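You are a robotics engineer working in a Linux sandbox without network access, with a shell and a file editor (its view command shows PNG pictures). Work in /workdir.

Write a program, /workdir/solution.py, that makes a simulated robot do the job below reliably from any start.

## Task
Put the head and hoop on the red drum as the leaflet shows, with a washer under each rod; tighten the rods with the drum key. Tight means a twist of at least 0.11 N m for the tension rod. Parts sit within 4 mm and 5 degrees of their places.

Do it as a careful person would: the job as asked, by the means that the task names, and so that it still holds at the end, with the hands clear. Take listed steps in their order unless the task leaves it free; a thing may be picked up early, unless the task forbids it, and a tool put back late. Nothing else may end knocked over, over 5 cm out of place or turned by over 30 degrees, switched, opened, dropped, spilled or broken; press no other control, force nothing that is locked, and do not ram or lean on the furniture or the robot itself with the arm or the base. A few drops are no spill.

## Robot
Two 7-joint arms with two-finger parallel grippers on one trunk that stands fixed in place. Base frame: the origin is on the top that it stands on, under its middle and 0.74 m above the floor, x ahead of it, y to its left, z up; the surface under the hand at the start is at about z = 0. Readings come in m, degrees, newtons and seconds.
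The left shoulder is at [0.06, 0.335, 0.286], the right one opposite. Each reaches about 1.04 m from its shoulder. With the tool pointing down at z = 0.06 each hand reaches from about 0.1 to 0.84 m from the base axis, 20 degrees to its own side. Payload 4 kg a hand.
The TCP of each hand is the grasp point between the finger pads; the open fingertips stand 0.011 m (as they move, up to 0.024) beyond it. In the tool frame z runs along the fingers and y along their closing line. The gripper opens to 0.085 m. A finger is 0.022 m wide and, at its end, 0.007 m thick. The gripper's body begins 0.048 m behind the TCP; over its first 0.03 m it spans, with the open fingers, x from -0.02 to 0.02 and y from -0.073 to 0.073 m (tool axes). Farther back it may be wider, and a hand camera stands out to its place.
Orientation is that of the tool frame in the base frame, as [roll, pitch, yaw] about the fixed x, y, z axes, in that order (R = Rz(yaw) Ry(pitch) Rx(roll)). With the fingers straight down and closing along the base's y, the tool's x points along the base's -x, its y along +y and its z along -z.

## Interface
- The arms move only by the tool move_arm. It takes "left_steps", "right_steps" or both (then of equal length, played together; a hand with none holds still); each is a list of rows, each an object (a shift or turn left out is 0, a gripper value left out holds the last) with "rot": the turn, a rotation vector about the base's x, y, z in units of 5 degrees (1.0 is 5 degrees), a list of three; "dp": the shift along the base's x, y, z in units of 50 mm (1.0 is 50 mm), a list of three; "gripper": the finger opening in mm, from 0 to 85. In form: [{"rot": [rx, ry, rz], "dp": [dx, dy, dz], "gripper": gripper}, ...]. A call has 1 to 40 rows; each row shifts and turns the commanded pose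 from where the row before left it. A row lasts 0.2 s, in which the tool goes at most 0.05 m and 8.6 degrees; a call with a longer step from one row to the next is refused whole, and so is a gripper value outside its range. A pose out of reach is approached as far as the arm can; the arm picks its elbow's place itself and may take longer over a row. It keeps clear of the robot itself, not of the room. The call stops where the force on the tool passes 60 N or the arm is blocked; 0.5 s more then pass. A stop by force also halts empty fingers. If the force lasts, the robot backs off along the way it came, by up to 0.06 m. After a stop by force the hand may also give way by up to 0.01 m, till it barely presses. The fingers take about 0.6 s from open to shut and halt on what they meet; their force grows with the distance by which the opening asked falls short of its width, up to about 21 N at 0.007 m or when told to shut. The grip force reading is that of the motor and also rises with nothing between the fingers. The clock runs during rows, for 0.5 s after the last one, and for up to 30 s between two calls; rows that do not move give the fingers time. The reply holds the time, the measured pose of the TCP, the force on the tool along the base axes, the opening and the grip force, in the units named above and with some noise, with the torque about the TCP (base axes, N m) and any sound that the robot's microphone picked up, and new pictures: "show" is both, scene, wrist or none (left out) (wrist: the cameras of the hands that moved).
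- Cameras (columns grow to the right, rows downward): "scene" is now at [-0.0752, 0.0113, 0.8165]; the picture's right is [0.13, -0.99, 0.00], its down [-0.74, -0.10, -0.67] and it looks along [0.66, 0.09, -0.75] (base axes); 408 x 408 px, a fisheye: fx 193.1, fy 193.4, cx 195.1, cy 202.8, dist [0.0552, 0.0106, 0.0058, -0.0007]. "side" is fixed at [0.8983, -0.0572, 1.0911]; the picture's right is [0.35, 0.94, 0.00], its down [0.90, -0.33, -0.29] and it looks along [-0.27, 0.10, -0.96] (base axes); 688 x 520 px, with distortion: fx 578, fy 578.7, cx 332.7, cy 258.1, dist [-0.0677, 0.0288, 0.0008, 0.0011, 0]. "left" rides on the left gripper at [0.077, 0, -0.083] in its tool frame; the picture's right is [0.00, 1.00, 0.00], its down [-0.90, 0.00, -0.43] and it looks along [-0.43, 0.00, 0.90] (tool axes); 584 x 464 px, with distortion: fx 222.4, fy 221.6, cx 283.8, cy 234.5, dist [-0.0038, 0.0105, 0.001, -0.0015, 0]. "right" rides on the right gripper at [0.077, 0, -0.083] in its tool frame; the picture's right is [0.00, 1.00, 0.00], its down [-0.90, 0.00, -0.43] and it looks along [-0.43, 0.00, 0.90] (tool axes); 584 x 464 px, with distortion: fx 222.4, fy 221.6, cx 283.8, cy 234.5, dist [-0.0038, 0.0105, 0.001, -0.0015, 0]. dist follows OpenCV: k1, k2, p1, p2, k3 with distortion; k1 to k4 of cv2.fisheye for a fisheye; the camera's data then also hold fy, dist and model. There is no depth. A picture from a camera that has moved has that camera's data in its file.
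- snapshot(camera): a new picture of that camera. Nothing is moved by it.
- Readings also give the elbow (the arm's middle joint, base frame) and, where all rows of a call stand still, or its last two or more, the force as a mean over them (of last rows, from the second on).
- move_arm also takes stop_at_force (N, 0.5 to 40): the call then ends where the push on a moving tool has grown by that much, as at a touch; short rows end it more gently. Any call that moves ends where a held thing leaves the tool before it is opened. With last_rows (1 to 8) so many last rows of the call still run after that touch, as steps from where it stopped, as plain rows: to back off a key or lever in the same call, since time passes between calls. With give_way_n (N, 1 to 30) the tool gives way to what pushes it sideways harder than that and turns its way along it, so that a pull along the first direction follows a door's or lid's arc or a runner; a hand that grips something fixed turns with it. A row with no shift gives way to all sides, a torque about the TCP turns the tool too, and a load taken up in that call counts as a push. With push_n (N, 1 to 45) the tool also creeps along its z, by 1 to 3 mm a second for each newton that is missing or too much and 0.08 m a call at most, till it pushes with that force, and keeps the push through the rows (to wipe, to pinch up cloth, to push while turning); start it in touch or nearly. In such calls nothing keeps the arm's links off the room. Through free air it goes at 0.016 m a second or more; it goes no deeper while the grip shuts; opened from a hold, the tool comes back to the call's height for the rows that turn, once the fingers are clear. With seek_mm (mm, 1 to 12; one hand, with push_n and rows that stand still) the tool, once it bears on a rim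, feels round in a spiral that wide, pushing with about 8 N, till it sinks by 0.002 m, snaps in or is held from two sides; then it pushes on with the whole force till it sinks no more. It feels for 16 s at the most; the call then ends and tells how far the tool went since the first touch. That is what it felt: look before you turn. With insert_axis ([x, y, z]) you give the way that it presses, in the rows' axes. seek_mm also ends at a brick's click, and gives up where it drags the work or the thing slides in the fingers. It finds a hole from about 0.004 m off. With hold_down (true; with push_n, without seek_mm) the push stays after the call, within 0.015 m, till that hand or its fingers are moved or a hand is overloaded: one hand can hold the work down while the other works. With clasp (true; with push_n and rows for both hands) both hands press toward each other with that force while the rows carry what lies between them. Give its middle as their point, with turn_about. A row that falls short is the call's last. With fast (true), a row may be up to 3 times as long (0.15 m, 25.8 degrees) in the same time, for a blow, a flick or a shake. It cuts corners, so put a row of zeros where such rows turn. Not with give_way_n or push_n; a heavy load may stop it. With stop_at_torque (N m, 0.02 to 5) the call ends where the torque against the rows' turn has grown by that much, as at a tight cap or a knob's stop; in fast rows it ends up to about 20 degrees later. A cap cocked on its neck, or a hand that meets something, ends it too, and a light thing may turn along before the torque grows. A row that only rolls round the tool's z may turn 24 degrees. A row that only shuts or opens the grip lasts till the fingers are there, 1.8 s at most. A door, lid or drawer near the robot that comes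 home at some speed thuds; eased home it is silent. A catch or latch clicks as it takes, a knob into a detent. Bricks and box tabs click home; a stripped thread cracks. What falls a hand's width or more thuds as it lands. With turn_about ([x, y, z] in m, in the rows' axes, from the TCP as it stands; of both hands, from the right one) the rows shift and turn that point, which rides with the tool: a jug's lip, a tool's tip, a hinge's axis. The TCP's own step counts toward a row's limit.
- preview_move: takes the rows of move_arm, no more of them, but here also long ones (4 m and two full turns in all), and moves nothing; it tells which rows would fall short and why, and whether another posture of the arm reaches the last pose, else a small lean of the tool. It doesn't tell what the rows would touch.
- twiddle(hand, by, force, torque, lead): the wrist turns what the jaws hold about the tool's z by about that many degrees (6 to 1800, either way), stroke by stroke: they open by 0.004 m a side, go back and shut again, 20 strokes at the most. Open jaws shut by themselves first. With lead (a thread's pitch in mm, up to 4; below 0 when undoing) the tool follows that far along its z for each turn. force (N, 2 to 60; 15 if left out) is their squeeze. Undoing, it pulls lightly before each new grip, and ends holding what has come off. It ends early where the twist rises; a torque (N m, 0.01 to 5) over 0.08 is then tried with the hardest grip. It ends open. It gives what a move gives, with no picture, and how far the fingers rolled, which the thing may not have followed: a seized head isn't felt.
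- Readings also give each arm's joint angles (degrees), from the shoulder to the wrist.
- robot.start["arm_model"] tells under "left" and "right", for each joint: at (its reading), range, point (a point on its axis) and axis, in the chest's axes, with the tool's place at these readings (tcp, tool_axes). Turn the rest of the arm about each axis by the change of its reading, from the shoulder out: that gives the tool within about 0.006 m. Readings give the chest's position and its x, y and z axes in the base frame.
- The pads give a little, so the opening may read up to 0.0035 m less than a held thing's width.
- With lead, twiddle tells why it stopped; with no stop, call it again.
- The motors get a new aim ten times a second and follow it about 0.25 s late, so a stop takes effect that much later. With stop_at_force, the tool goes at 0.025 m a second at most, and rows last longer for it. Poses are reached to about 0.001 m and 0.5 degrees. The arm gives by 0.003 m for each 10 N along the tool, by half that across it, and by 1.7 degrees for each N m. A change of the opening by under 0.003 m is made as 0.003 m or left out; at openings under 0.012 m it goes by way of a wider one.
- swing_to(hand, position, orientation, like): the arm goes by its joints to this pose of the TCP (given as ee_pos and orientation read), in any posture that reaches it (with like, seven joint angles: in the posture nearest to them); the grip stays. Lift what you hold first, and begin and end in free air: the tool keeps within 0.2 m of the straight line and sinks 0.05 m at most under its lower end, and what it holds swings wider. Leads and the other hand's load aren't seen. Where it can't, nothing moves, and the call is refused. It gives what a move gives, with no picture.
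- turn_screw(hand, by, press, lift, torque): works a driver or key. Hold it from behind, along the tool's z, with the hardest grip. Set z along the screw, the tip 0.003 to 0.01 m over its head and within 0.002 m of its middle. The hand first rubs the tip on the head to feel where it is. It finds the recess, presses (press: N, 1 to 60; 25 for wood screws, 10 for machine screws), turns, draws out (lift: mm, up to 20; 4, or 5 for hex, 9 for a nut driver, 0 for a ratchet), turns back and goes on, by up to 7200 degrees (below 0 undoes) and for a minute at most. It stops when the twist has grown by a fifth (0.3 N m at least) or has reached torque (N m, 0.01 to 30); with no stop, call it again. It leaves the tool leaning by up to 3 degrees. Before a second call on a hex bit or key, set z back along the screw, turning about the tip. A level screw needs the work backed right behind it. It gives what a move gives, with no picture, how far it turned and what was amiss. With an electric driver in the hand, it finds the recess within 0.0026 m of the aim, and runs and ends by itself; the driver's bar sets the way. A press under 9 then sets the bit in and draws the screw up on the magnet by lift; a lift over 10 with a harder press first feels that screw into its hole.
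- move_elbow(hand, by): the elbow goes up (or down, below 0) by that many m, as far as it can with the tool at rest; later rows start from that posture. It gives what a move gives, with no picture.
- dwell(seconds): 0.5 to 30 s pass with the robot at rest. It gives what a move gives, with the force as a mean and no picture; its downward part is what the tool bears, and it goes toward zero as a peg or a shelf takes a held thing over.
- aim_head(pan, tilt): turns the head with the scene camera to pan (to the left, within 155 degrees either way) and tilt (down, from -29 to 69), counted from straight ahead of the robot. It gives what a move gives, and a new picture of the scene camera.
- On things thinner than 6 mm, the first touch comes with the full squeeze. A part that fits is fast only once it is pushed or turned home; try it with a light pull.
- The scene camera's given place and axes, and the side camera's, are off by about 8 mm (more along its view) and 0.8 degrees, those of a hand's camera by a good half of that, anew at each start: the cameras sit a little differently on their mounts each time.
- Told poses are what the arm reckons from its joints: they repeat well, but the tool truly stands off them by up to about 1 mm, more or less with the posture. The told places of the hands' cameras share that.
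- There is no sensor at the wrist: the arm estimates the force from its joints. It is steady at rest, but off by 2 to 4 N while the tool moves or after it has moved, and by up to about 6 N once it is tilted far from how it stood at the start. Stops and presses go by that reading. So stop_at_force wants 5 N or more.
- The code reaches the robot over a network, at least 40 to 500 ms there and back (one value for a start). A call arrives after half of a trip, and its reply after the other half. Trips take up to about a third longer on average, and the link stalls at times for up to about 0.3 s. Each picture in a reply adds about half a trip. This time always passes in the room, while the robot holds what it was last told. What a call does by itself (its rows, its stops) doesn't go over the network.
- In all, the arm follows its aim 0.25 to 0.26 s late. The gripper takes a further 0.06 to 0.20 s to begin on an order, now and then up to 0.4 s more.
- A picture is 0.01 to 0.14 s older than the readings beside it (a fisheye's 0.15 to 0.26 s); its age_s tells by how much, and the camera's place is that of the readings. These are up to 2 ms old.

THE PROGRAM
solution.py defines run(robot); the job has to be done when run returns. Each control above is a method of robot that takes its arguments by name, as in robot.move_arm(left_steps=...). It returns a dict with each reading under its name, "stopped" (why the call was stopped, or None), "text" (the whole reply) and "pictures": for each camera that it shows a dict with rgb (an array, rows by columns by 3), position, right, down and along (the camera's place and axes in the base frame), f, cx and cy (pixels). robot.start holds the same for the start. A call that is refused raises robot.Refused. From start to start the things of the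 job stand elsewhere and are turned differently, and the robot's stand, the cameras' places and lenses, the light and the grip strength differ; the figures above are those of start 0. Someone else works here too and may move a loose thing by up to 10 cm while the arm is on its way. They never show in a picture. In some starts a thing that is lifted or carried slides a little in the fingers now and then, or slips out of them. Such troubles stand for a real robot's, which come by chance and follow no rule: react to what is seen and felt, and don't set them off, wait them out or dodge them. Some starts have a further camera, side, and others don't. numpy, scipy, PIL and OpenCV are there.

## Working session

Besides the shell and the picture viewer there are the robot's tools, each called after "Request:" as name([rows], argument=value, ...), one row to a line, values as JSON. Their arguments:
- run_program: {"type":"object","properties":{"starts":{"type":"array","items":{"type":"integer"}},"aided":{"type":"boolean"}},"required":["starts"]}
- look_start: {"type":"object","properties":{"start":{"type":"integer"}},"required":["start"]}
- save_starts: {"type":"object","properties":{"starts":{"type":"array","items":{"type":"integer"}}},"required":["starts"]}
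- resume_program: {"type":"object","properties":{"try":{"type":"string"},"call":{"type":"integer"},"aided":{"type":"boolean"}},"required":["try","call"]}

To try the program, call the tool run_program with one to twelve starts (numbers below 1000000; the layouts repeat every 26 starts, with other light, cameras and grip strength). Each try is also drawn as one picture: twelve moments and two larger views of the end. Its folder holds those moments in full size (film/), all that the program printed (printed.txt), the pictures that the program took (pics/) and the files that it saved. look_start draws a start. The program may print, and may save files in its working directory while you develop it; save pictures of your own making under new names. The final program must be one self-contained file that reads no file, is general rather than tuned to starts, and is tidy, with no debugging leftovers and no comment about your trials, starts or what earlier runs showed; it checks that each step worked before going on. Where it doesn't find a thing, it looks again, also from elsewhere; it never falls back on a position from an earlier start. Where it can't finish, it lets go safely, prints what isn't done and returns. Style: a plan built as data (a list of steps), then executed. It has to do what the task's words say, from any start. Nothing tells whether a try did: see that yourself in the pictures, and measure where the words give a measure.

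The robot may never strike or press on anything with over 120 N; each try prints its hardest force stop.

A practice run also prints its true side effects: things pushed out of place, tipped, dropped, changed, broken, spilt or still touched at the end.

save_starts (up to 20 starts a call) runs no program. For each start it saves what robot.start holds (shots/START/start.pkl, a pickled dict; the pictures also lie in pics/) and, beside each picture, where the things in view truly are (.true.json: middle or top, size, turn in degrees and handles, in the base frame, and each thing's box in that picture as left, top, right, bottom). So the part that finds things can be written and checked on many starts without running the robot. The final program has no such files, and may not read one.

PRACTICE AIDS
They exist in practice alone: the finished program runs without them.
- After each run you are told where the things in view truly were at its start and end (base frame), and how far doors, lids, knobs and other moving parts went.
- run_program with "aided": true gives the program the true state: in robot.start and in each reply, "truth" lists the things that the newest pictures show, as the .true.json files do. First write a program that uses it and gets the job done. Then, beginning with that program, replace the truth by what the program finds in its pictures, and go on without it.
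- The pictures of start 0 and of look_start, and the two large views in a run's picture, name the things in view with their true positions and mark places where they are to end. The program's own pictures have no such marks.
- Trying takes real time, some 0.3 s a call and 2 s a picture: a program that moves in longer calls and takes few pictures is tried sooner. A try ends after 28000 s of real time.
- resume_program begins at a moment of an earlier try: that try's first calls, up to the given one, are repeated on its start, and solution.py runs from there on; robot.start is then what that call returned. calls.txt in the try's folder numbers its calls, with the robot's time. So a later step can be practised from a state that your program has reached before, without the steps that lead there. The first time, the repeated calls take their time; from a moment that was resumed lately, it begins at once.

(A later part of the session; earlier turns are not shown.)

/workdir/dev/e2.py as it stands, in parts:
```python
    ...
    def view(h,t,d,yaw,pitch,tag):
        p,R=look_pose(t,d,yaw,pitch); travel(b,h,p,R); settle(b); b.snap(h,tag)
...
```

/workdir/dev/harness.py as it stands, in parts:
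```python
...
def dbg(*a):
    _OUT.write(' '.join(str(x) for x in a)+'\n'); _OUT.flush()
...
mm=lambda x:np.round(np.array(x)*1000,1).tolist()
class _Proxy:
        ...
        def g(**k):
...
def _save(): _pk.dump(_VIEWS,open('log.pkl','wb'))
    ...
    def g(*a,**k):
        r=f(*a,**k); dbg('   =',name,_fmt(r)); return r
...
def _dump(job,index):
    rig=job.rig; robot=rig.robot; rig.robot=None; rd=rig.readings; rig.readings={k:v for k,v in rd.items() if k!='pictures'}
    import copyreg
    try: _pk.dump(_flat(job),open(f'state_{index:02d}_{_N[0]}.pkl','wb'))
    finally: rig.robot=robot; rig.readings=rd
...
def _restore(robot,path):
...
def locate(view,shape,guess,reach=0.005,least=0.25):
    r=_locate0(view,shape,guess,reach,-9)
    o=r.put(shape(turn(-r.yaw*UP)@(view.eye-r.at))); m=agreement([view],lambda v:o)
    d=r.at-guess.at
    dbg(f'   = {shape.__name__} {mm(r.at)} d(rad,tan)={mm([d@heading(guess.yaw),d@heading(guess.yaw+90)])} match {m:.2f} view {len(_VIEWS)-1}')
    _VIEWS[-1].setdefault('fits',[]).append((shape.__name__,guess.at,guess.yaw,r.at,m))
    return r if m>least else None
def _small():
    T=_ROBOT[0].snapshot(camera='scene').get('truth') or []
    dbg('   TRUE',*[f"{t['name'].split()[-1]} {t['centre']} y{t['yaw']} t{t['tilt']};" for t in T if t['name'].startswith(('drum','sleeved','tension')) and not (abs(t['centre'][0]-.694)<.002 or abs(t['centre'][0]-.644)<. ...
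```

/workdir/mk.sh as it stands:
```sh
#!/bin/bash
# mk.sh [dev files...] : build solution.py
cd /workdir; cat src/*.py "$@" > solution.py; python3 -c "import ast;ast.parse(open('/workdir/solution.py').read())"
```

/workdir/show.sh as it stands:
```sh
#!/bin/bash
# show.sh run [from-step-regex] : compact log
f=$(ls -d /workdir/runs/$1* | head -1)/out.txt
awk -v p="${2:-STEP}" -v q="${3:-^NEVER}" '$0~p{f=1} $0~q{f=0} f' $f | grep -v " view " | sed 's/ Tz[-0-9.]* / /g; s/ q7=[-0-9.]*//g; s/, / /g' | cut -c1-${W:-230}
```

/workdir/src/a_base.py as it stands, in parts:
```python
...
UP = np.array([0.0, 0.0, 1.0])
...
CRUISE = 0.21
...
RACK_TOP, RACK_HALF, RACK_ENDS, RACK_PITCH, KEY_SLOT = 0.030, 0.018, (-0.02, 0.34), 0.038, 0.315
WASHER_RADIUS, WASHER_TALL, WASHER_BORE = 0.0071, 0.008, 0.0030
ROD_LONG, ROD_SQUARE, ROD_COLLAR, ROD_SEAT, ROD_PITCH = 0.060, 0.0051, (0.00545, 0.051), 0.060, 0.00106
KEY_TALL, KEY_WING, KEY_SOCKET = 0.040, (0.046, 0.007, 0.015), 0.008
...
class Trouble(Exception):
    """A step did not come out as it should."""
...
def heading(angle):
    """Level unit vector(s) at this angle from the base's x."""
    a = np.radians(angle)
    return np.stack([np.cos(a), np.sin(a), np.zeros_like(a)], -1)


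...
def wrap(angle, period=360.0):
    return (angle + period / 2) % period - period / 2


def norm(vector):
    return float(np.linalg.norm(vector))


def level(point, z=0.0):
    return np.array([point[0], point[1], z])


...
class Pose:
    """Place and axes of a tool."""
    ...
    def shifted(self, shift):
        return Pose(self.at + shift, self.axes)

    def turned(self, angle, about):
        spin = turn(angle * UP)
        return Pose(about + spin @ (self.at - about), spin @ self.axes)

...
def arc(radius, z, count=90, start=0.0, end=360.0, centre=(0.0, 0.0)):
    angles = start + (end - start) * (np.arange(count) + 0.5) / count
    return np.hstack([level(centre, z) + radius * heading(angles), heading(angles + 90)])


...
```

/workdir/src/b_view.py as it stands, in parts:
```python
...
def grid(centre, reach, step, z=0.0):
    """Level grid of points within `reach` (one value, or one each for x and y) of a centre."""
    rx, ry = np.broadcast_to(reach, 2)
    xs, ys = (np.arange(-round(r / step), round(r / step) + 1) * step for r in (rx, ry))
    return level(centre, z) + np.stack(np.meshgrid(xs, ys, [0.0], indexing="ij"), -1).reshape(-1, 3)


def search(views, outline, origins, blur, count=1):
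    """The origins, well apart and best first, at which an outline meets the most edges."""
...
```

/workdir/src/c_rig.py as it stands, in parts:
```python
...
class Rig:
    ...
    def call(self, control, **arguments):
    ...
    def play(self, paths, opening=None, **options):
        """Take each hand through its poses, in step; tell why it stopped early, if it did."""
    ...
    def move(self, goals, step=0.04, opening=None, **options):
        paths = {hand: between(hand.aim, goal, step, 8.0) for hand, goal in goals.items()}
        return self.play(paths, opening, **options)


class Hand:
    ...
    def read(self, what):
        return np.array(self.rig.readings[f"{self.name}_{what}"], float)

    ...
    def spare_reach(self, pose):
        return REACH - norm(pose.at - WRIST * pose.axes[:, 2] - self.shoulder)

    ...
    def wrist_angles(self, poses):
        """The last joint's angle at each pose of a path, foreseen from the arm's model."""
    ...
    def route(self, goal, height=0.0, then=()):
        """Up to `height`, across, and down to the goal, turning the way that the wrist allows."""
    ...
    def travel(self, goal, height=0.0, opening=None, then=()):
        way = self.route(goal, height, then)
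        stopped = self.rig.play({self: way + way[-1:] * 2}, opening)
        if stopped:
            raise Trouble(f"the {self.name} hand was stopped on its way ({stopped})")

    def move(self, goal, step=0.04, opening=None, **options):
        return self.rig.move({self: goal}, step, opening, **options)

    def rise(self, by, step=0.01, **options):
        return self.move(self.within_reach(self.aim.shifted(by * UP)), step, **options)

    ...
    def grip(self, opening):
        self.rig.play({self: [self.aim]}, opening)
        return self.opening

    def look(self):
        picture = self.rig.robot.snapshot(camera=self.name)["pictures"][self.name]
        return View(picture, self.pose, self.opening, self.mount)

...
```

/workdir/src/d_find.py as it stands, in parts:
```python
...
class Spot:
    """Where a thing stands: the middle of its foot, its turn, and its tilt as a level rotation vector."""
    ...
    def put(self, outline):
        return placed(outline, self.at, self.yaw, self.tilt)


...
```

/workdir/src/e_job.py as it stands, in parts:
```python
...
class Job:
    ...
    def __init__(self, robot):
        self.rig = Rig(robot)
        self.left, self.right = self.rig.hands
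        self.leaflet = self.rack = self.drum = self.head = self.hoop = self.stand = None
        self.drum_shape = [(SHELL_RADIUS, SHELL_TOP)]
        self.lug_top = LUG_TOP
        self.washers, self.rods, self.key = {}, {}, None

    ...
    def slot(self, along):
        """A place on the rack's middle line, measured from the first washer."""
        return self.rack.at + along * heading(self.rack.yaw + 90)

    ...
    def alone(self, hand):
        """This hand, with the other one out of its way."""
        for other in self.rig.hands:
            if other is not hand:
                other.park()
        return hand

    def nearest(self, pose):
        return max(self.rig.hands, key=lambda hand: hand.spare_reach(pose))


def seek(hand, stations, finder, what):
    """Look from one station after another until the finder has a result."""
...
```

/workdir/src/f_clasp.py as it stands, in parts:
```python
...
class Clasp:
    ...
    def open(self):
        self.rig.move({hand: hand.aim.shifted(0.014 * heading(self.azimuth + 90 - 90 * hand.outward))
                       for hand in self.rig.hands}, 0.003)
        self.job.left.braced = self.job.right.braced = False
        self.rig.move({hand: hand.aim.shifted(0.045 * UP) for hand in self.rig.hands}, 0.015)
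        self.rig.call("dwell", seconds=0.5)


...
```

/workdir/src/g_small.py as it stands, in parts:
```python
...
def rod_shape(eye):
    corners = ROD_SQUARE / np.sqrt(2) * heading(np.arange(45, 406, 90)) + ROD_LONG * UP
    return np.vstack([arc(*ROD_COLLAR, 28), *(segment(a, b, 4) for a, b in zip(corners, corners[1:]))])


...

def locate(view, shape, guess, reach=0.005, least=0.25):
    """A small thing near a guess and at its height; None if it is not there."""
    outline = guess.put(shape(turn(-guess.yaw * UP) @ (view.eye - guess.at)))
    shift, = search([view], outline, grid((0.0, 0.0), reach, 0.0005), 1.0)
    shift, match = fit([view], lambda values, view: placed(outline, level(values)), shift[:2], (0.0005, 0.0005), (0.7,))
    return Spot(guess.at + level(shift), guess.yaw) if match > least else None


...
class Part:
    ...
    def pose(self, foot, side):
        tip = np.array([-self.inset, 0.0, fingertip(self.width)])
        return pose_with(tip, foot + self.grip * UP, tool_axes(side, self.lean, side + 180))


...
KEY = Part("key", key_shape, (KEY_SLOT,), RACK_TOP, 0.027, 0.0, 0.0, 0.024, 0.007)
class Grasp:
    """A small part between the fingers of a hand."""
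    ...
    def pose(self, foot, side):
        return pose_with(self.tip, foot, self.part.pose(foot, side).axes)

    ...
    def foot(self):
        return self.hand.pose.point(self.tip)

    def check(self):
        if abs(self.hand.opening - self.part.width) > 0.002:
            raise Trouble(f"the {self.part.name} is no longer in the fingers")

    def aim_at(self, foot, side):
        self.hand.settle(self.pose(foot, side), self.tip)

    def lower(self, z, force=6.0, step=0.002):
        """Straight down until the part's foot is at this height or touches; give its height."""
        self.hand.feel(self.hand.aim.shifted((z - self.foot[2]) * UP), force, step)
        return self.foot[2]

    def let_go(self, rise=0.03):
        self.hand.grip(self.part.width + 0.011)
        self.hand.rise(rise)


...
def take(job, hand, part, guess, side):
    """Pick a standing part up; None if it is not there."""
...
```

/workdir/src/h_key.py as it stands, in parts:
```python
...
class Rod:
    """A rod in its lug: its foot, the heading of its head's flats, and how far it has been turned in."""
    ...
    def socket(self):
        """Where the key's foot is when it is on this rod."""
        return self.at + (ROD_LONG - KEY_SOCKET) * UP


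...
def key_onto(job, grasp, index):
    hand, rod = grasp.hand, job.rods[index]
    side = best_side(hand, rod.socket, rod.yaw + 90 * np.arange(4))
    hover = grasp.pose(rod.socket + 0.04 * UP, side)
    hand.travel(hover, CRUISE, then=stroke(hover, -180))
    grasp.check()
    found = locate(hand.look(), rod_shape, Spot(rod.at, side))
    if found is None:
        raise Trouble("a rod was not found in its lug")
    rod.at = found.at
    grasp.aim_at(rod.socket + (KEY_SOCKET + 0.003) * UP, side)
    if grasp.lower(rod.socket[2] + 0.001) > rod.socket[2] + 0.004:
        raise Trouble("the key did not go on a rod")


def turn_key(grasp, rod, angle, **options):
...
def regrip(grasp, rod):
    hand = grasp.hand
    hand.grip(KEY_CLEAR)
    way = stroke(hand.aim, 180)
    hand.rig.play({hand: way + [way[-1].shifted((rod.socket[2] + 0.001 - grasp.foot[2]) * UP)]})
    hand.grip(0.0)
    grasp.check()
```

Request:
resume_program(try="024_start2", call=310, aided=true)

```text
start 2: the program ran to its end; ended at 676 s after 59 calls; force stops 0; side effects: drum key is still touched; picture: runs/025_start2/film.png
truly, at the start (base frame, m): drum shell middle [0.515, -0.062, 0.05], turned -4.0 degrees; drum head middle [0.56, -0.295, 0.069], turned 90.0 degrees; drum hoop middle [0.538, 0.319, 0.015], turned 178.0 degrees; sleeved washer middle [0.694, -0.17, 0.033], turned 90.0 degrees; sleeved washer middle [0.694, -0.132, 0.033], turned 90.0 degrees; sleeved washer middle [0.694, -0.094, 0.033], turned 90.0 degrees; sleeved washer middle [0.694, -0.056, 0.033], turned 90.0 degrees; tension rod middle [0.694, -0.018, 0.03], turned 90.0 degrees; tension rod middle [0.694, 0.02, 0.03], turned 90.0 degrees; tension rod middle [0.694, 0.058, 0.03], turned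 90.0 degrees; tension rod middle [0.694, 0.096, 0.03], turned 90.0 degrees; leaflet middle [0.277, 0.101, 0.133], turned 88.0 degrees; drum key middle [0.694, 0.145, 0.05], turned -180.0 degrees
truly, at the end (base frame, m): drum shell middle [0.516, -0.062, 0.05], turned -4.0 degrees; drum head middle [0.516, -0.062, 0.093], turned 74.0 degrees; drum hoop middle [0.516, -0.062, 0.098], turned 176.0 degrees; sleeved washer middle [0.608, 0.017, 0.097], turned 118.0 degrees; sleeved washer middle [0.436, 0.03, 0.097], turned -139.0 degrees; sleeved washer middle [0.424, -0.142, 0.097], turned -63.0 degrees; sleeved washer middle [0.596, -0.155, 0.097], turned 130.0 degrees; tension rod middle [0.608, 0.018, 0.09], turned 132.0 degrees; tension rod middle [0.436, 0.03, 0.09], turned -139.0 degrees; tension rod middle [0.424, -0.143, 0.09], turned -49.0 degrees; tension rod middle [0.596, -0.155, 0.09], turned 42.0 degrees; drum key middle [0.608, 0.017, 0.132], turned -139.0 degrees; microphone barrel middle [0.34, -0.63, 0.052], turned -90.0 degrees; leaflet middle [0.277, 0.101, 0.133], turned 88.0 degrees; microphone body middle [0.37, -0.73, 0.024], turned -90.0 degrees
```

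```bash
cd /workdir; grep -E "RES|TRUE|eek|felt|Trace|Error" runs/025_start2/out.txt | sed 's/head .*rod \(\[0.6[0-9]*, 0.0[^;]*\);.*key/ rod \1 key/; s/, / /g' | cut -c1-520
```

```text
RES -0.8 0 [-0.7 -0.2] 113.1
   TRUE shell [0.516 -0.063 0.05] y-4.0 t0;  rod [0.608 0.017 0.09] y131.0 t0 key [0.608 0.017 0.133] y-139.0 t0;
RES -1.6 0 [-1.5 -0.0] 118.4
   TRUE shell [0.516 -0.063 0.05] y-4.0 t0;  rod [0.608 0.017 0.09] y131.0 t0 key [0.609 0.017 0.138] y-139.0 t0;
RES -0.8 0.8 [-0.8 0.8] 113.1
   TRUE shell [0.516 -0.063 0.05] y-4.0 t0;  rod [0.608 0.017 0.09] y131.0 t0 key [0.608 0.017 0.133] y-139.0 t0;
RES -0.8 -0.8 [-0.7 -0.5] 117.8
   TRUE shell [0.516 -0.063 0.05] y-4.0 t0;  rod [0.608 0.017 0.09] y131.0 t0 key [0.609 0.017 0.138] y-139.0 t0;
RES -2.4 0 [-1.9 -0.4] 118.5
   TRUE shell [0.516 -0.063 0.05] y-4.0 t0;  rod [0.608 0.017 0.09] y131.0 t0 key [0.608 0.016 0.138] y-139.0 t0;
RES 0 0 [-0.0 -0.4] 117.5
   TRUE shell [0.516 -0.063 0.05] y-4.0 t0;  rod [0.608 0.017 0.09] y131.0 t0 key [0.609 0.017 0.138] y-139.0 t0;
RES seek 0.5 0 [-0.2 0.3] 111.7
   TRUE shell [0.516 -0.063 0.05] y-4.0 t0;  rod [0.608 0.017 0.09] y131.0 t0 key [0.609 0.017 0.132] y-139.0 t0;
RES seek -0.8 1.5 [-0.5 0.4] 111.4
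   TRUE shell [0.516 -0.062 0.05] y-4.0 t0;  rod [0.608 0.018 0.09] y130.0 t0 key [0.608 0.017 0.132] y-140.0 t1;
RES seek -2.5 0 [-0.8 0.8] 111.5
   TRUE shell [0.516 -0.062 0.05] y-4.0 t0;  rod [0.608 0.018 0.09] y132.0 t0 key [0.608 0.017 0.132] y-139.0 t1;
```

```bash
cd /workdir; grep -B2 "RES seek" runs/025_start2/out.txt | grep "^  #" | cut -c1-420; python3 - <<'E'
def sub(f,a,b,n=1):
    s=open(f).read(); assert a in s,(f,a); open(f,'w').write(s.replace(a,b,n))
sub('src/h_key.py','''    if grasp.lower(rod.socket[2] + 0.001) > rod.socket[2] + 0.004:
        raise Trouble("the key did not go on a rod")
''','''    if grasp.seek() > rod.socket[2] + 0.003:
        raise Trouble("the key did not go on a rod")
    rod.at = grasp.foot - (ROD_LONG - KEY_SOCKET) * UP
    hand.rise(0.001)
''')
sub('src/h_key.py','''rod.socket + (KEY_SOCKET + 0.003) * UP''','''rod.socket + (KEY_SOCKET + 0.002) * UP''')
sub('src/g_small.py','''    def let_go(self''','''    def seek(self):
        """Press lightly and feel round for a hole; give the height that the part's foot ends at."""
        hand = self.hand
        hand.rig.play({hand: [hand.aim] * 3}, push_n=8, seek_mm=2.5, insert_axis=[0, 0, -1])
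        hand.aim = hand.pose
        return self.foot[2]

    def let_go(self''')
E
cat > dev/s5.py <<'E'
def tz(job,hand,sec=1.0):
    job.rig.call('dwell',seconds=sec); return float(hand.read('ft_torque')[2])
def run(robot):
    robot=_ROBOT[0]=_Proxy(robot); job=_restore(robot,'/workdir/runs/023_start2/state_15*'); _W[0]=400; _N[0]=310
    job.rods={k:Rod(s.at,s.yaw) for k,s in job.rods.items()}
    try:
        h=job.left; h.aim=h.pose; g=Grasp(h,KEY,h.pose.at); g.tip=np.array([0.0005,0,.0514]); h.rise(.02,.005)
        for k in range(4):
            dbg('STEP',k,h.spare_reach(KEY.pose(job.rods[k].socket,0)))
            key_onto(job,g,k); r=job.rods[k]
            for n in range(9):
                turn_key(g,r,180); dbg('   turned',k,round(r.turned),tz(job,h,.5),h.read('contact_force'))
                if n<8: regrip(g,r)
            _small(); h.rise(.02,.005)
        job.tip=g.tip; _dump(job,16)
    except Exception: dbg(_tb.format_exc()); _small()
    _save()
E
./mk.sh dev/harness.py dev/s5.py
```

```text
  #340 t=638.2 3 l [609.8, 18.2, 174.0] [179.6, 0.0, 41.5] F[1.6, -2.0, -0.2] Tz-0.29 w6.8 q7=-74.5 
  #341 t=641.8 3 l [609.3, 18.6, 163.1] [179.7, 0.1, 41.6] F[2.3, -1.8, 1.2] Tz-0.22 w6.8 q7=-74.5 >> the left tool went since the first touch: [-0.0001, 0.0001, -0.0065] | stopped in row 3 (left hand): it sank and bears again, or is held from two sides; the commanded pose is now the measured one
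  #344 t=645.2 3 l [607.8, 19.0, 172.2] [179.8, 0.1, 41.6] F[3.6, -1.0, -0.2] Tz-0.16 w6.8 q7=-74.5 
  #345 t=663.3 3 l [609.0, 18.1, 162.8] [-179.9, -0.2, 40.7] F[2.6, 2.6, 7.8] Tz-0.15 w6.8 q7=-73.3 >> the left tool went since the first touch: [0.0007, -0.0004, -0.0002]
  #351 t=671.2 3 l [608.2, 16.8, 173.3] [179.9, 0.5, 41.8] F[2.0, -0.5, 0.5] Tz-0.28 w6.8 q7=-73.9 
  #352 t=675.5 3 l [609.1, 18.2, 162.9] [-179.5, 0.3, 41.8] F[0.8, -0.2, 1.1] Tz-0.2 w6.8 q7=-74.0 >> the left tool went since the first touch: [0.0009, 0.0013, -0.008] | stopped in row 3 (left hand): it sank and bears again, or is held from two sides; the commanded pose is now the measured one
```

Request:
resume_program(try="024_start2", call=310, aided=true)

```text
start 2: the program ran to its end; ended at 955 s after 159 calls; force stops 0; side effects: drum key is still touched; picture: runs/026_start2/film.png
truly, at the start (base frame, m): drum shell middle [0.515, -0.062, 0.05], turned -4.0 degrees; drum head middle [0.56, -0.295, 0.069], turned 90.0 degrees; drum hoop middle [0.538, 0.319, 0.015], turned 178.0 degrees; sleeved washer middle [0.694, -0.17, 0.033], turned 90.0 degrees; sleeved washer middle [0.694, -0.132, 0.033], turned 90.0 degrees; sleeved washer middle [0.694, -0.094, 0.033], turned 90.0 degrees; sleeved washer middle [0.694, -0.056, 0.033], turned 90.0 degrees; tension rod middle [0.694, -0.018, 0.03], turned 90.0 degrees; tension rod middle [0.694, 0.02, 0.03], turned 90.0 degrees; tension rod middle [0.694, 0.058, 0.03], turned 90.0 degrees; tension rod middle [0.694, 0.096, 0.03], turned 90.0 degrees; leaflet middle [0.277, 0.101, 0.133], turned 88.0 degrees; drum key middle [0.694, 0.145, 0.05], turned -180.0 degrees
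truly, at the end (base frame, m): drum shell middle [0.514, -0.059, 0.05], turned -6.0 degrees; drum head middle [0.514, -0.059, 0.093], turned 72.0 degrees; drum hoop middle [0.515, -0.06, 0.098], turned 174.0 degrees; sleeved washer middle [0.609, 0.017, 0.097], turned 117.0 degrees; sleeved washer middle [0.438, 0.035, 0.097], turned -141.0 degrees; sleeved washer middle [0.419, -0.136, 0.097], turned -65.0 degrees; sleeved washer middle [0.591, -0.155, 0.097], turned 127.0 degrees; tension rod middle [0.609, 0.017, 0.085], turned -49.0 degrees; tension rod middle [0.438, 0.036, 0.085], turned 46.0 degrees; tension rod middle [0.419, -0.136, 0.085], turned 134.0 degrees; tension rod middle [0.591, -0.154, 0.09], turned 40.0 degrees; drum key middle [0.571, -0.133, 0.172], turned 41.0 degrees; microphone barrel middle [0.34, -0.63, 0.052], turned -90.0 degrees; leaflet middle [0.277, 0.101, 0.133], turned 88.0 degrees; microphone body middle [0.37, -0.73, 0.024], turned -90.0 degrees
```

```bash
cd /workdir; grep -v "^  #" runs/026_start2/out.txt | sed 's/head [^w]*washer.*t[0-9]*; \(rod[^;]*; rod[^;]*; rod[^;]*; rod\)/\1/; s/, / /g' | cut -c1-300; ./show.sh 026 "STEP 1" "turned 1 360"
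```

```text
STEP 0 0.06769859418155477
   = rod_shape [609.8 18.6 60.0] d(rad,tan)=[0.2 -0.5] match 0.51 view 0
   turned 0 180 -0.13 [2.7 4.1 6.3]
   turned 0 359 -0.23 [ 6.3 -0.2  0.2]
   turned 0 539 -0.21 [ 4.9  1.3 -0.5]
   turned 0 719 -0.2 [4.1 1.7 1.5]
   turned 0 899 -0.23 [4.3 0.5 0.6]
   turned 0 1079 -0.22 [5.5 0.2 0.9]
   turned 0 1259 -0.33 [4.7 1.6 0.2]
   turned 0 1439 -0.28 [5.2 0.3 0.5]
   turned 0 1619 -0.08 [ 5.5  0.5 -0.2]
   TRUE shell [0.516 -0.063 0.05] y-5.0 t0; rod [0.61 0.015 0.085] y-49.0 t0; rod [0.438 0.031 0.09] y-141.0 t0; rod [0.422 -0.141 0.09] y-51.0 t0; rod [0.594 -0.157 0.09] y41.0 t0; key [0.609 0.015 0.129] y41.0 t1;
STEP 1 0.20932686333013273
   = rod_shape [439.2 31.7 60.0] d(rad,tan)=[0.6 3.8] match 0.28 view 1
   turned 1 180 -0.15 [ 5.3 -4.8  0.6]
   turned 1 360 -0.2 [ 2.1 -5.5  0.4]
   turned 1 540 -0.11 [ 3.2 -5.9  0.3]
   turned 1 720 -0.18 [ 3.3 -4.3  0. ]
   turned 1 900 -0.3 [ 5.3 -0.3  0.4]
   turned 1 1080 -0.22 [ 3.8 -0.3  0.5]
   turned 1 1260 -0.17 [-1.9 -0.8  1.1]
   turned 1 1440 -0.02 [4.  1.6 0.9]
   turned 1 1619 -0.12 [ 3.6 -1.   2.3]
   TRUE shell [0.515 -0.06 0.05] y-6.0 t0; rod [0.609 0.018 0.085] y-49.0 t0; rod [0.437 0.035 0.085] y47.0 t0; rod [0.421 -0.137 0.09] y-51.0 t0; rod [0.592 -0.154 0.09] y40.0 t0; key [0.437 0.035 0.128] y-49.0 t1;
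STEP 2 0.09960411887853304
   = rod_shape [422.7 -136.8 60.0] d(rad,tan)=[-5.2 1.8] match 0.31 view 2
   turned 2 180 -0.3 [ 2.8 -3.7  1.6]
   turned 2 361 -0.17 [ 0.1 -5.7  0.5]
   turned 2 541 -0.14 [-0.3 -2.4  1. ]
   turned 2 721 -0.28 [-2.4 -3.2  0.5]
   turned 2 902 -0.15 [-2.6 -5.9  0.5]
   turned 2 1082 -0.13 [-2.8 -2.4 -0.5]
   turned 2 1262 -0.18 [-2.5 -1.8  0. ]
   turned 2 1443 -0.07 [-2.  -2.6  0.1]
   turned 2 1623 -0.01 [-0.8 -4.1  0. ]
   TRUE shell [0.514 -0.059 0.05] y-6.0 t0; rod [0.609 0.017 0.085] y-49.0 t0; rod [0.438 0.036 0.085] y46.0 t0; rod [0.419 -0.136 0.085] y136.0 t0; rod [0.591 -0.154 0.09] y40.0 t0; key [0.419 -0.136 0.129] y-49.0 t0;
STEP 3 -0.023116420699460738
   = rod_shape [594.7 -153.1 60.0] d(rad,tan)=[2.0 -3.8] match 0.15 view 3
Traceback (most recent call last):
  File "solution.py" line 1314 in run
    key_onto(job,g,k); r=job.rods[k]
    ~~~~~~~~^^^^^^^^^
  File "solution.py" line 1195 in key_onto
    raise Trouble("a rod was not found in its lug")
<run_path>.Trouble: a rod was not found in its lug

   TRUE shell [0.514 -0.059 0.05] y-6.0 t0; rod [0.609 0.017 0.085] y-49.0 t0; rod [0.438 0.036 0.085] y46.0 t0; rod [0.419 -0.136 0.085] y134.0 t0; rod [0.591 -0.154 0.09] y40.0 t0; key [0.571 -0.133 0.172] y41.0 t1;
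STEP 1 0.20932686333013273
  #365 t=714.2 19 l [435.4 30.8 203.3] [179.9 0.4 -48.6] F[1.6 -1.1 0.7] w6.8 
  #367 t=716.6 5 l [438.8 32.4 173.6] [179.9 -0.2 -48.6] F[2.5 -2.5 1.2] w6.8 
  #368 t=722.4 3 l [437.0 34.7 162.1] [179.8 -0.3 -48.5] F[2.6 -2.4 2.1] w6.8 >> the left tool went since the first touch: [-0.002 0.0023 -0.008] | stopped in row 3 (left hand): it sank and bears again or is held from two sides; t
  #369 t=723.4 1 l [437.0 34.7 162.9] [179.8 -0.3 -48.5] F[2.8 -2.2 1.2] w6.8 
  #370 t=727.3 9 l [438.7 32.3 164.6] [-179.7 0.5 131.3] F[5.4 -4.8 0.6] w6.8 
  #371 t=728.7 dwell l [438.7 32.3 164.6] [-179.6 0.5 131.3] F[5.3 -4.8 0.6] w6.8 r [449.5 -417.3 281.6] [-179.7 -0.1 0.3] F[1.0 1.2 -0.2] w40.1 
   turned 1 180 -0.15 [ 5.3 -4.8  0.6]
  #372 t=730.6 1 l [438.7 32.5 164.5] [-179.6 0.5 131.1] F[1.7 -0.1 0.9] w58.3 
  #373 t=733.8 9 l [437.1 34.0 162.0] [179.7 -0.1 -48.6] F[1.4 -1.4 1.1] w58.3 
  #374 t=735.5 1 l [437.1 34.1 161.8] [179.7 -0.1 -48.7] F[1.4 -1.8 1.6] w6.8 
  #375 t=738.8 9 l [438.3 32.5 163.7] [-179.8 0.7 131.4] F[2.1 -5.6 0.5] w6.8 
  #376 t=740.1 dwell l [438.3 32.5 163.7] [-179.8 0.7 131.4] F[2.1 -5.5 0.4] w6.8 r [449.5 -417.3 281.6] [-179.6 -0.1 0.3] F[1.0 1.3 -0.2] w40.1 
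```

```bash
cd /workdir; for s in 0 2; do ./show.sh 026 "STEP $s" "turned $s 7" | grep -v -E "dwell|turned" | cut -c1-110; done; sed -n 1,30p runs/026_start2/calls.txt >/dev/null; grep -E "dwell" runs/026_start2/out.txt | head -3 | cut -c1-250
```

```text
STEP 0 0.06769859418155477
  #312 t=578.9 7 l [609.3 18.9 204.0] [180.0 -0.1 41.5] F[2.4 -2.2 0.3] w6.8 
  #314 t=581.4 5 l [609.5 18.6 173.4] [180.0 -0.1 41.6] F[2.4 -1.7 1.0] w6.8 
  #315 t=582.8 3 l [609.8 18.1 173.2] [180.0 -0.2 41.5] F[2.2 -1.7 0.0] w6.8 
  #316 t=584.3 3 l [608.7 18.4 174.2] [180.0 -0.1 41.6] F[2.9 -1.4 1.4] w6.8 
  #317 t=585.7 3 l [609.7 18.2 173.1] [180.0 -0.1 41.6] F[2.3 -1.4 0.6] w6.8 
  #318 t=587.2 3 l [609.6 18.2 172.8] [180.0 -0.1 41.6] F[1.7 -2.0 0.9] w6.8 
  #319 t=605.3 3 l [609.5 17.5 163.1] [-180.0 -0.4 41.0] F[1.9 1.9 6.9] w6.8 >> the left tool went since the f
  #320 t=606.4 1 l [609.4 17.4 163.1] [-179.9 -0.4 41.6] F[1.7 1.3 6.4] w6.8 
  #321 t=610.4 9 l [609.1 18.8 162.1] [179.8 0.9 -138.0] F[2.6 4.3 6.4] w6.8 
  #323 t=613.6 1 l [608.8 18.3 161.9] [179.8 0.9 -138.0] F[2.5 -1.6 0.8] w58.3 
  #324 t=617.1 9 l [607.6 15.3 161.2] [-180.0 0.2 41.7] F[2.8 -0.5 -0.5] w58.3 
  #325 t=618.7 1 l [607.6 15.8 161.7] [-179.9 0.1 41.7] F[1.9 1.0 1.8] w6.8 
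  #326 t=622.2 9 l [612.3 18.4 161.9] [-179.8 0.8 -137.9] F[6.2 -0.3 0.2] w6.8 
  #328 t=625.6 1 l [612.4 18.6 162.0] [-179.7 0.9 -138.0] F[-0.8 -2.5 1.0] w58.3 
  #329 t=629.0 9 l [607.7 15.5 162.3] [179.9 0.3 41.9] F[2.7 0.0 0.2] w58.3 
  #330 t=630.9 1 l [608.7 14.7 162.7] [179.6 0.2 41.7] F[4.5 -0.9 -0.4] w7.2 
  #331 t=634.4 9 l [611.7 18.3 163.1] [-179.9 0.6 -138.3] F[5.3 1.2 -0.5] w6.8 
  #333 t=637.6 1 l [611.9 18.0 163.5] [-179.8 0.6 -138.5] F[1.4 -1.5 -0.4] w58.3 
  #334 t=641.2 9 l [608.1 15.0 160.8] [180.0 0.0 42.0] F[2.8 -1.7 0.1] w58.3 
  #335 t=642.9 1 l [608.5 14.8 161.3] [179.9 0.0 41.9] F[3.9 -3.0 0.5] w7.2 
  #336 t=646.4 9 l [611.3 18.4 162.2] [-179.7 0.8 -138.2] F[4.2 1.6 1.5] w6.8 
STEP 2 0.09960411887853304
  #414 t=829.9 30 l [425.4 -142.7 203.9] [-179.9 0.2 -48.6] F[1.5 -1.2 1.0] w6.8 
  #416 t=832.5 5 l [422.2 -137.0 172.8] [-179.9 0.3 -48.6] F[1.6 -2.0 -0.1] w6.8 
  #417 t=833.9 3 l [422.9 -136.4 173.8] [-179.9 0.2 -48.6] F[2.5 -1.0 0.7] w6.8 
  #418 t=835.4 3 l [422.7 -136.5 173.3] [-179.9 0.2 -48.6] F[2.4 -0.9 -0.7] w6.8 
  #419 t=836.9 3 l [422.7 -136.3 173.0] [-179.9 0.3 -48.6] F[3.3 -0.5 -0.2] w6.8 
  #420 t=838.4 3 l [422.1 -137.6 173.7] [-179.9 0.3 -48.6] F[3.3 -0.5 0.2] w6.8 
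  #421 t=844.2 3 l [421.3 -134.0 162.7] [179.6 -0.4 -48.5] F[2.6 -3.4 0.8] w6.8 >> the left tool went since th
  #422 t=845.2 1 l [421.1 -134.0 163.4] [179.6 -0.4 -48.5] F[2.8 -3.1 -0.7] w6.8 
  #423 t=849.3 9 l [420.9 -135.6 164.2] [179.7 -0.2 131.2] F[2.7 -3.6 1.7] w6.8 
  #425 t=852.3 1 l [420.9 -134.0 164.0] [179.6 -0.2 131.5] F[2.3 -0.9 -0.8] w58.3 
  #426 t=855.6 9 l [420.6 -134.8 162.4] [179.7 -0.2 -48.5] F[2.0 -1.2 -1.1] w58.3 
  #427 t=857.3 1 l [420.9 -134.3 162.9] [179.6 -0.1 -48.6] F[0.8 -2.3 0.2] w7.2 
  #428 t=860.6 9 l [421.0 -135.1 163.6] [-179.9 0.0 131.1] F[0.1 -5.7 0.5] w6.8 
  #430 t=864.0 1 l [421.2 -134.8 163.9] [-179.7 -0.1 131.3] F[3.1 -2.5 -0.4] w58.7 
  #431 t=867.3 9 l [421.1 -134.3 161.1] [179.5 -0.3 -48.6] F[1.5 -0.9 -0.7] w58.7 
  #432 t=869.0 1 l [420.8 -134.6 161.3] [179.4 -0.3 -48.7] F[0.4 -1.9 -0.8] w7.2 
  #433 t=872.3 9 l [420.3 -134.6 162.2] [179.8 -0.6 131.0] F[-0.3 -2.5 1.4] w6.8 
  #435 t=876.0 1 l [420.7 -134.1 162.3] [-179.9 -0.6 130.6] F[2.4 -2.5 1.0] w58.3 
  #436 t=879.4 9 l [420.5 -134.4 161.2] [179.5 -0.4 -48.3] F[0.9 -4.0 0.5] w58.3 
  #437 t=881.1 1 l [420.7 -134.5 161.6] [179.4 -0.4 -48.4] F[0.4 -4.5 0.3] w7.2 
  #438 t=884.5 9 l [420.5 -134.6 161.7] [179.8 -0.6 131.1] F[-2.5 -3.3 0.5] w6.8 
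  #322 t=611.7 dwell l [609.1, 18.7, 162.1] [179.8, 0.9, -138.0] F[2.7, 4.1, 6.3] Tz-0.13 w6.8 q7=81.7 r [449.5, -417.3, 281.7] [-179.7, -0.2, 0.3] F[1.0, 1.2, 0.1] Tz-0.05 w40.1 q7=14.9 
  #327 t=623.5 dwell l [612.3, 18.4, 161.9] [-179.8, 0.8, -137.9] F[6.3, -0.2, 0.2] Tz-0.23 w6.8 q7=82.0 r [449.5, -417.3, 281.7] [-179.6, -0.1, 0.3] F[1.0, 1.3, 0.0] Tz-0.05 w40.1 q7=14.9 
  #332 t=635.8 dwell l [611.7, 18.4, 163.1] [-179.9, 0.6, -138.3] F[4.9, 1.3, -0.5] Tz-0.21 w6.8 q7=82.3 r [449.5, -417.3, 281.7] [-179.6, -0.1, 0.3] F[1.1, 1.2, 0.0] Tz-0.05 w40.1 q7=14.9 
```

```bash
cd /workdir; python3 - <<'E'
def sub(f,a,b,n=1):
    s=open(f).read(); assert a in s,(f,a); open(f,'w').write(s.replace(a,b,n))
sub('src/g_small.py','''def locate(view, shape, guess, reach=0.005, least=0.25):
    """A small thing near a guess and at its height; None if it is not there."""
    outline = guess.put(shape(turn(-guess.yaw * UP) @ (view.eye - guess.at)))
    shift, = search([view], outline, grid((0.0, 0.0), reach, 0.0005), 1.0)
''','''def locate(view, shape, guess, reach=0.005, least=0.25):
    """A small thing near a guess and at its height; None if it is not there."""
    outline = guess.put(shape(turn(-guess.yaw * UP) @ (view.eye - guess.at)))
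    shift, = search([view], outline, grid((0.0, 0.0), reach, 0.0005), 1.0)
''')
E
cat > src/h_key.py <<'E'


# ---------------------------------------------------------------- the key

KEY_CLEAR, KEY_SLACK = 0.058, 4.0


@dataclass
class Rod:
    """A rod in its lug: its foot, the heading of its head's flats, and how far it has been turned in."""
    at: np.ndarray
    yaw: float
    turned: float = 0.0

    @property
    def socket(self):
        """Where the key's foot is when it is on this rod."""
        return self.at + (ROD_LONG - KEY_SOCKET) * UP


def rod_on_washer(eye):
    return np.vstack([rod_shape(eye), arc(WASHER_RADIUS, 0.044, 28)])


def stroke(pose, angle, shift=np.zeros(3)):
    """Poses that roll a tool clockwise by an angle, spreading a shift over the way."""
    shares = np.linspace(0, 1, int(np.ceil(abs(angle) / (8 if shift.any() else 23))) + 1)[1:]
    return [pose.turned(-angle * u, pose.at).shifted(u * shift) for u in shares]


def best_side(hand, foot, sides):
    """The heading of the key's wing from which the wrist has the most room for a half turn."""
    def strain(side):
        pose = KEY.pose(foot + 0.035 * UP, side)
        way = hand.route(pose, CRUISE, stroke(pose, 180))
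        return max(abs(hand.wrist_angles(way + stroke(pose, 180))).max(), 150) + 0.2 * len(way)
    return min(sides, key=strain)


def key_reach(job, hand, index):
    return hand.spare_reach(KEY.pose(job.rods[index].socket + 0.012 * UP, 0.0))


def key_onto(job, index):
    """Set the held key on a rod."""
    grasp, rod = job.key, job.rods[index]
    hand = grasp.hand
    if job.key_on is not None:
        hand.rise(0.016, 0.004)
        job.key_on = None
    side = best_side(hand, rod.socket, rod.yaw + 90 * np.arange(4))
    hover = grasp.pose(rod.socket + 0.02 * UP, side).shifted(-0.07 * heading(side))
    hand.travel(hover, 0.19, then=stroke(hover, 180))
    grasp.check()
    found = locate(hand.look(), rod_on_washer, Spot(rod.at, side), 0.012)
    if found is None:
        raise Trouble("a rod was not found in its lug")
    rod.at = found.at
    hand.move(grasp.pose(rod.socket + 0.02 * UP, side))
    grasp.aim_at(rod.socket + (KEY_SOCKET + 0.003) * UP, side)
    if grasp.lower(rod.socket[2] + 0.001) > rod.socket[2] + 0.0035:
        if grasp.seek() > rod.socket[2] + 0.0035:
            raise Trouble("the key did not go on a rod")
        rod.at = level(grasp.foot, rod.at[2])
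        hand.rise(0.003)
    job.key_on = index


def bring_key(job, index):
    """The key on a rod, in a hand that reaches it; the hands pass it on by leaving it on a rod."""
    if job.key is None:
        foot = level(job.slot(KEY_SLOT), KEY.foot)
        hand = job.alone(job.nearest(KEY.pose(foot, 0.0)))
        job.key = take(job, hand, KEY, Spot(foot), job.rack.yaw)
        hand.rise(0.02, 0.005)
    if key_reach(job, job.key.hand, index) < 0.004:
        hand = max(job.rig.hands, key=lambda hand: key_reach(job, hand, index))
        if hand is not job.key.hand:
            pass_key(job, hand)
    if job.key_on != index:
        key_onto(job, index)


def pass_key(job, hand):
    def both_reach(index):
        return min(*(key_reach(job, hand, index) for hand in job.rig.hands), 0.02) + 0.012 * (index == job.key_on)
    relay = max(job.rods, key=both_reach)
    if relay != job.key_on:
        key_onto(job, relay)
    wing, socket = job.key.hand.pose.side, job.rods[relay].socket
    job.key.let_go()
    job.key = take(job, job.alone(hand), KEY, Spot(socket), best_side(hand, socket, (wing, wing + 180)))


class Strokes:
    """Turns of the held key on a rod. The aims are corrected by how the last strokes strayed from its axis."""

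    def __init__(self, job):
        self.grasp, self.hand, self.rod = job.key, job.key.hand, job.rods[job.key_on]
        self.first = self.hand.aim
        self.stray = np.zeros(3)

    def error(self):
        return self.rod.socket + 0.001 * UP - self.grasp.foot

    def turn(self, angle, **options):
        hand, rod, before = self.hand, self.rod, self.hand.pose.side
        way = stroke(hand.aim, angle, self.stray * angle / 180)
        stopped = hand.rig.play({hand: way + way[-1:]}, **options)
        done = wrap(before - hand.pose.side - angle / 2) + angle / 2
        rod.turned, rod.yaw = rod.turned + done, hand.pose.side + KEY_SLACK
        rod.at = rod.at - ROD_PITCH * done / 360 * UP
        if angle == 180:
            self.stray = self.stray + 0.8 * self.error()
        return stopped

    def regrip(self):
        """Let the key stand, turn the hand back by half a turn and take it again."""
        hand, start = self.hand, self.hand.aim
        hand.grip(KEY_CLEAR)
        way = stroke(start, -180)
        self.first = Pose(self.first.at, way[-1].axes)
        hand.rig.play({hand: way + [self.first]})
        if norm(self.error()) > 0.0008:
            shift = 0.8 * self.error()
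            self.first, self.stray = self.first.shifted(shift), self.stray - shift
            hand.move(self.first)
        hand.grip(0.0)
        self.grasp.check()
E
sed -i 's/self.washers, self.rods, self.key = {}, {}, None/self.washers, self.rods, self.key, self.key_on = {}, {}, None, None/' src/e_job.py
cat >> dev/harness.py <<'E'
_flat0=_flat; _unflat0=_unflat
def _flat(o):
    if isinstance(o,Grasp): return ('Grasp',o.hand.name,o.part.name,o.tip)
    return _flat0(o)
def _unflat(o,job):
    if isinstance(o,tuple) and o and isinstance(o[0],str) and o[0]=='Grasp':
        h=getattr(job,o[1]); g=Grasp(h,globals()[o[2].upper()],h.pose.at); g.tip=o[3]; return g
    return _unflat0(o,job)
E
cat > dev/s5.py <<'E'
def tz(job,hand,sec=1.0):
    job.rig.call('dwell',seconds=sec); return float(hand.read('ft_torque')[2])
def run(robot):
    robot=_ROBOT[0]=_Proxy(robot); job=_restore(robot,'/workdir/runs/023_start2/state_15*'); _W[0]=300
    job.rods={k:Rod(s.at,s.yaw) for k,s in job.rods.items()}
    try:
        for k in range(4):
            dbg('STEP',k)
            bring_key(job,k); r=job.rods[k]; s=Strokes(job); h=s.hand
            for n in range(9):
                s.turn(180); dbg('   turned',k,round(r.turned),tz(job,h,.5),h.read('contact_force'),mm(s.error()))
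                if n<8: s.regrip()
            _small()
        s.regrip(); _dump(job,16)
    except Exception: dbg(_tb.format_exc()); _small()
    _save()
E
./mk.sh dev/harness.py dev/s5.py
```

```text
(no output)
```

Request:
resume_program(try="023_start2", call=294, aided=true)

```text
start 2: the program ran to its end; ended at 602 s after 23 calls; force stops 0; side effects: none; picture: runs/027_start2/film.png
truly, at the start (base frame, m): drum shell middle [0.515, -0.062, 0.05], turned -4.0 degrees; drum head middle [0.56, -0.295, 0.069], turned 90.0 degrees; drum hoop middle [0.538, 0.319, 0.015], turned 178.0 degrees; sleeved washer middle [0.694, -0.17, 0.033], turned 90.0 degrees; sleeved washer middle [0.694, -0.132, 0.033], turned 90.0 degrees; sleeved washer middle [0.694, -0.094, 0.033], turned 90.0 degrees; sleeved washer middle [0.694, -0.056, 0.033], turned 90.0 degrees; tension rod middle [0.694, -0.018, 0.03], turned 90.0 degrees; tension rod middle [0.694, 0.02, 0.03], turned 90.0 degrees; tension rod middle [0.694, 0.058, 0.03], turned 90.0 degrees; tension rod middle [0.694, 0.096, 0.03], turned 90.0 degrees; leaflet middle [0.277, 0.101, 0.133], turned 88.0 degrees; drum key middle [0.694, 0.145, 0.05], turned -180.0 degrees
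truly, at the end (base frame, m): drum shell middle [0.516, -0.061, 0.05], turned -5.0 degrees; drum head middle [0.515, -0.061, 0.093], turned 73.0 degrees; drum hoop middle [0.516, -0.061, 0.098], turned 175.0 degrees; sleeved washer middle [0.61, 0.017, 0.097], turned 117.0 degrees; sleeved washer middle [0.438, 0.033, 0.097], turned -140.0 degrees; sleeved washer middle [0.422, -0.139, 0.097], turned -64.0 degrees; sleeved washer middle [0.594, -0.155, 0.097], turned 128.0 degrees; tension rod middle [0.61, 0.017, 0.089], turned -48.0 degrees; tension rod middle [0.438, 0.033, 0.09], turned -140.0 degrees; tension rod middle [0.422, -0.139, 0.09], turned -50.0 degrees; tension rod middle [0.594, -0.155, 0.09], turned 41.0 degrees; drum key middle [0.609, 0.017, 0.131], turned 42.0 degrees; microphone barrel middle [0.34, -0.63, 0.052], turned -90.0 degrees; leaflet middle [0.277, 0.101, 0.133], turned 88.0 degrees; microphone body middle [0.37, -0.73, 0.024], turned -90.0 degrees
```

```bash
cd /workdir; grep -E -v "^  #" runs/027_start2/out.txt | sed 's/head [^w]*washer.*t[0-9]*; \(rod[^;]*; rod[^;]*; rod[^;]*; rod\)/\1/; s/, / /g' | cut -c1-300; grep -E "first touch|stopped" runs/027_start2/out.txt | cut -c1-230; ls runs/027_start2/state*
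```

```text
STEP 0
   = key_shape [693.6 146.9 30.0] d(rad,tan)=[-1.5 2.0] match 0.51 view 0
   = rod_on_washer [609.4 18.1 60.0] d(rad,tan)=[-0.5 -0.7] match 0.56 view 1
   turned 0 180 -0.16 [6.7 3.2 3.1] [-0.4 -2.1 1.8]
Traceback (most recent call last):
  File "solution.py" line 374 in call
    self.readings = getattr(self.robot control)(**arguments)
                    ~~~~~~~~~~~~~~~~~~~~~~~~~~~~^^^^^^^^^^^^^
  File "solution.py" line 1297 in g
    r=f(**k)
Refused: row 1 steps farther than a row can; nothing moved

The above exception was the direct cause of the following exception:

Traceback (most recent call last):
  File "solution.py" line 1386 in run
    if n<8: s.regrip()
            ~~~~~~~~^^
  File "solution.py" line 1275 in regrip
    hand.rig.play({hand: way + [self.first]})
    ~~~~~~~~~~~~~^^^^^^^^^^^^^^^^^^^^^^^^^^^^
  File "solution.py" line 392 in play
    stopped = self.call("move_arm" **steps **options)
  File "solution.py" line 376 in call
    raise Trouble(f"the robot refused a move ({refusal})") from refusal
<run_path>.Trouble: the robot refused a move (row 1 steps farther than a row can; nothing moved)

   TRUE shell [0.516 -0.061 0.05] y-5.0 t0; rod [0.61 0.017 0.089] y-48.0 t0; rod [0.438 0.033 0.09] y-140.0 t0; rod [0.422 -0.139 0.09] y-50.0 t0; rod [0.594 -0.155 0.09] y41.0 t0; key [0.609 0.017 0.131] y42.0 t0;
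  #310 t=575.0 5 l [608.4, 17.7, 168.6] [180.0, -0.3, 41.6] F[2.3, -1.0, -0.1] Tz-0.02 w6.8 q7=-74.5 >> stopped in row 5 (left hand): the force on the tool changed by as much as was asked; the commanded pose now lies on the row's 
  #311 t=593.1 3 l [608.8, 17.1, 162.8] [179.6, -0.9, 41.6] F[5.1, 0.7, 7.3] Tz-0.33 w6.8 q7=-74.4 >> the left tool went since the first touch: [0.0002, -0.0007, -0.0001]
    stopped = self.call("move_arm", **steps, **options)ls: cannot access 'runs/027_start2/state*': No such file or directory
```

```bash
cd /workdir; ./show.sh 027 "STEP 0" "Traceback" | tail -12 | cut -c1-400;  grep "#310" runs/027_start2/out.txt
```

```text
  #305 t=567.1 3 l [610.0 16.4 174.9] [-180.0 -0.3 41.6] F[1.8 -1.7 1.2] w6.8 
  #306 t=568.5 3 l [609.2 17.9 174.6] [-180.0 -0.3 41.6] F[3.1 -1.6 1.2] w6.8 
  #307 t=570.1 3 l [608.8 18.0 174.4] [180.0 -0.4 41.6] F[3.3 -1.7 1.5] w6.8 
  #308 t=571.6 3 l [608.3 16.7 174.4] [-180.0 -0.3 41.6] F[3.1 -1.6 0.3] w6.8 
  #309 t=573.0 3 l [609.1 18.1 173.8] [180.0 -0.4 41.6] F[3.2 -2.8 1.1] w6.8 
  #310 t=575.0 5 l [608.4 17.7 168.6] [180.0 -0.3 41.6] F[2.3 -1.0 -0.1] w6.8 >> stopped in row 5 (left hand): the force on the tool changed by as much as was asked; the commanded pose now lies on the row's line as far along as th
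  #311 t=593.1 3 l [608.8 17.1 162.8] [179.6 -0.9 41.6] F[5.1 0.7 7.3] w6.8 >> the left tool went since the first touch: [0.0002 -0.0007 -0.0001]
  #312 t=594.2 1 l [608.7 17.3 162.9] [179.5 -0.8 41.9] F[6.8 1.1 3.4] w6.8 
  #313 t=598.2 9 l [610.3 19.8 161.9] [179.9 0.5 -137.9] F[7.0 3.0 2.6] w6.8 
  #314 t=599.5 dwell l [610.3 19.7 161.9] [-180.0 0.6 -137.9] F[6.7 3.2 3.1] w6.8 r [449.4 -417.3 281.6] [-179.7 -0.1 0.3] F[0.9 1.3 0.0] w40.1 
   turned 0 180 -0.16 [6.7 3.2 3.1] [-0.4 -2.1 1.8]
  #315 t=601.4 1 l [610.2 20.1 161.8] [-180.0 0.6 -137.9] F[1.8 -1.5 0.4] w58.3 
  #310 t=575.0 5 l [608.4, 17.7, 168.6] [180.0, -0.3, 41.6] F[2.3, -1.0, -0.1] Tz-0.02 w6.8 q7=-74.5 >> stopped in row 5 (left hand): the force on the tool changed by as much as was asked; the commanded pose now lies on the row's line, as far along as the tool got
```

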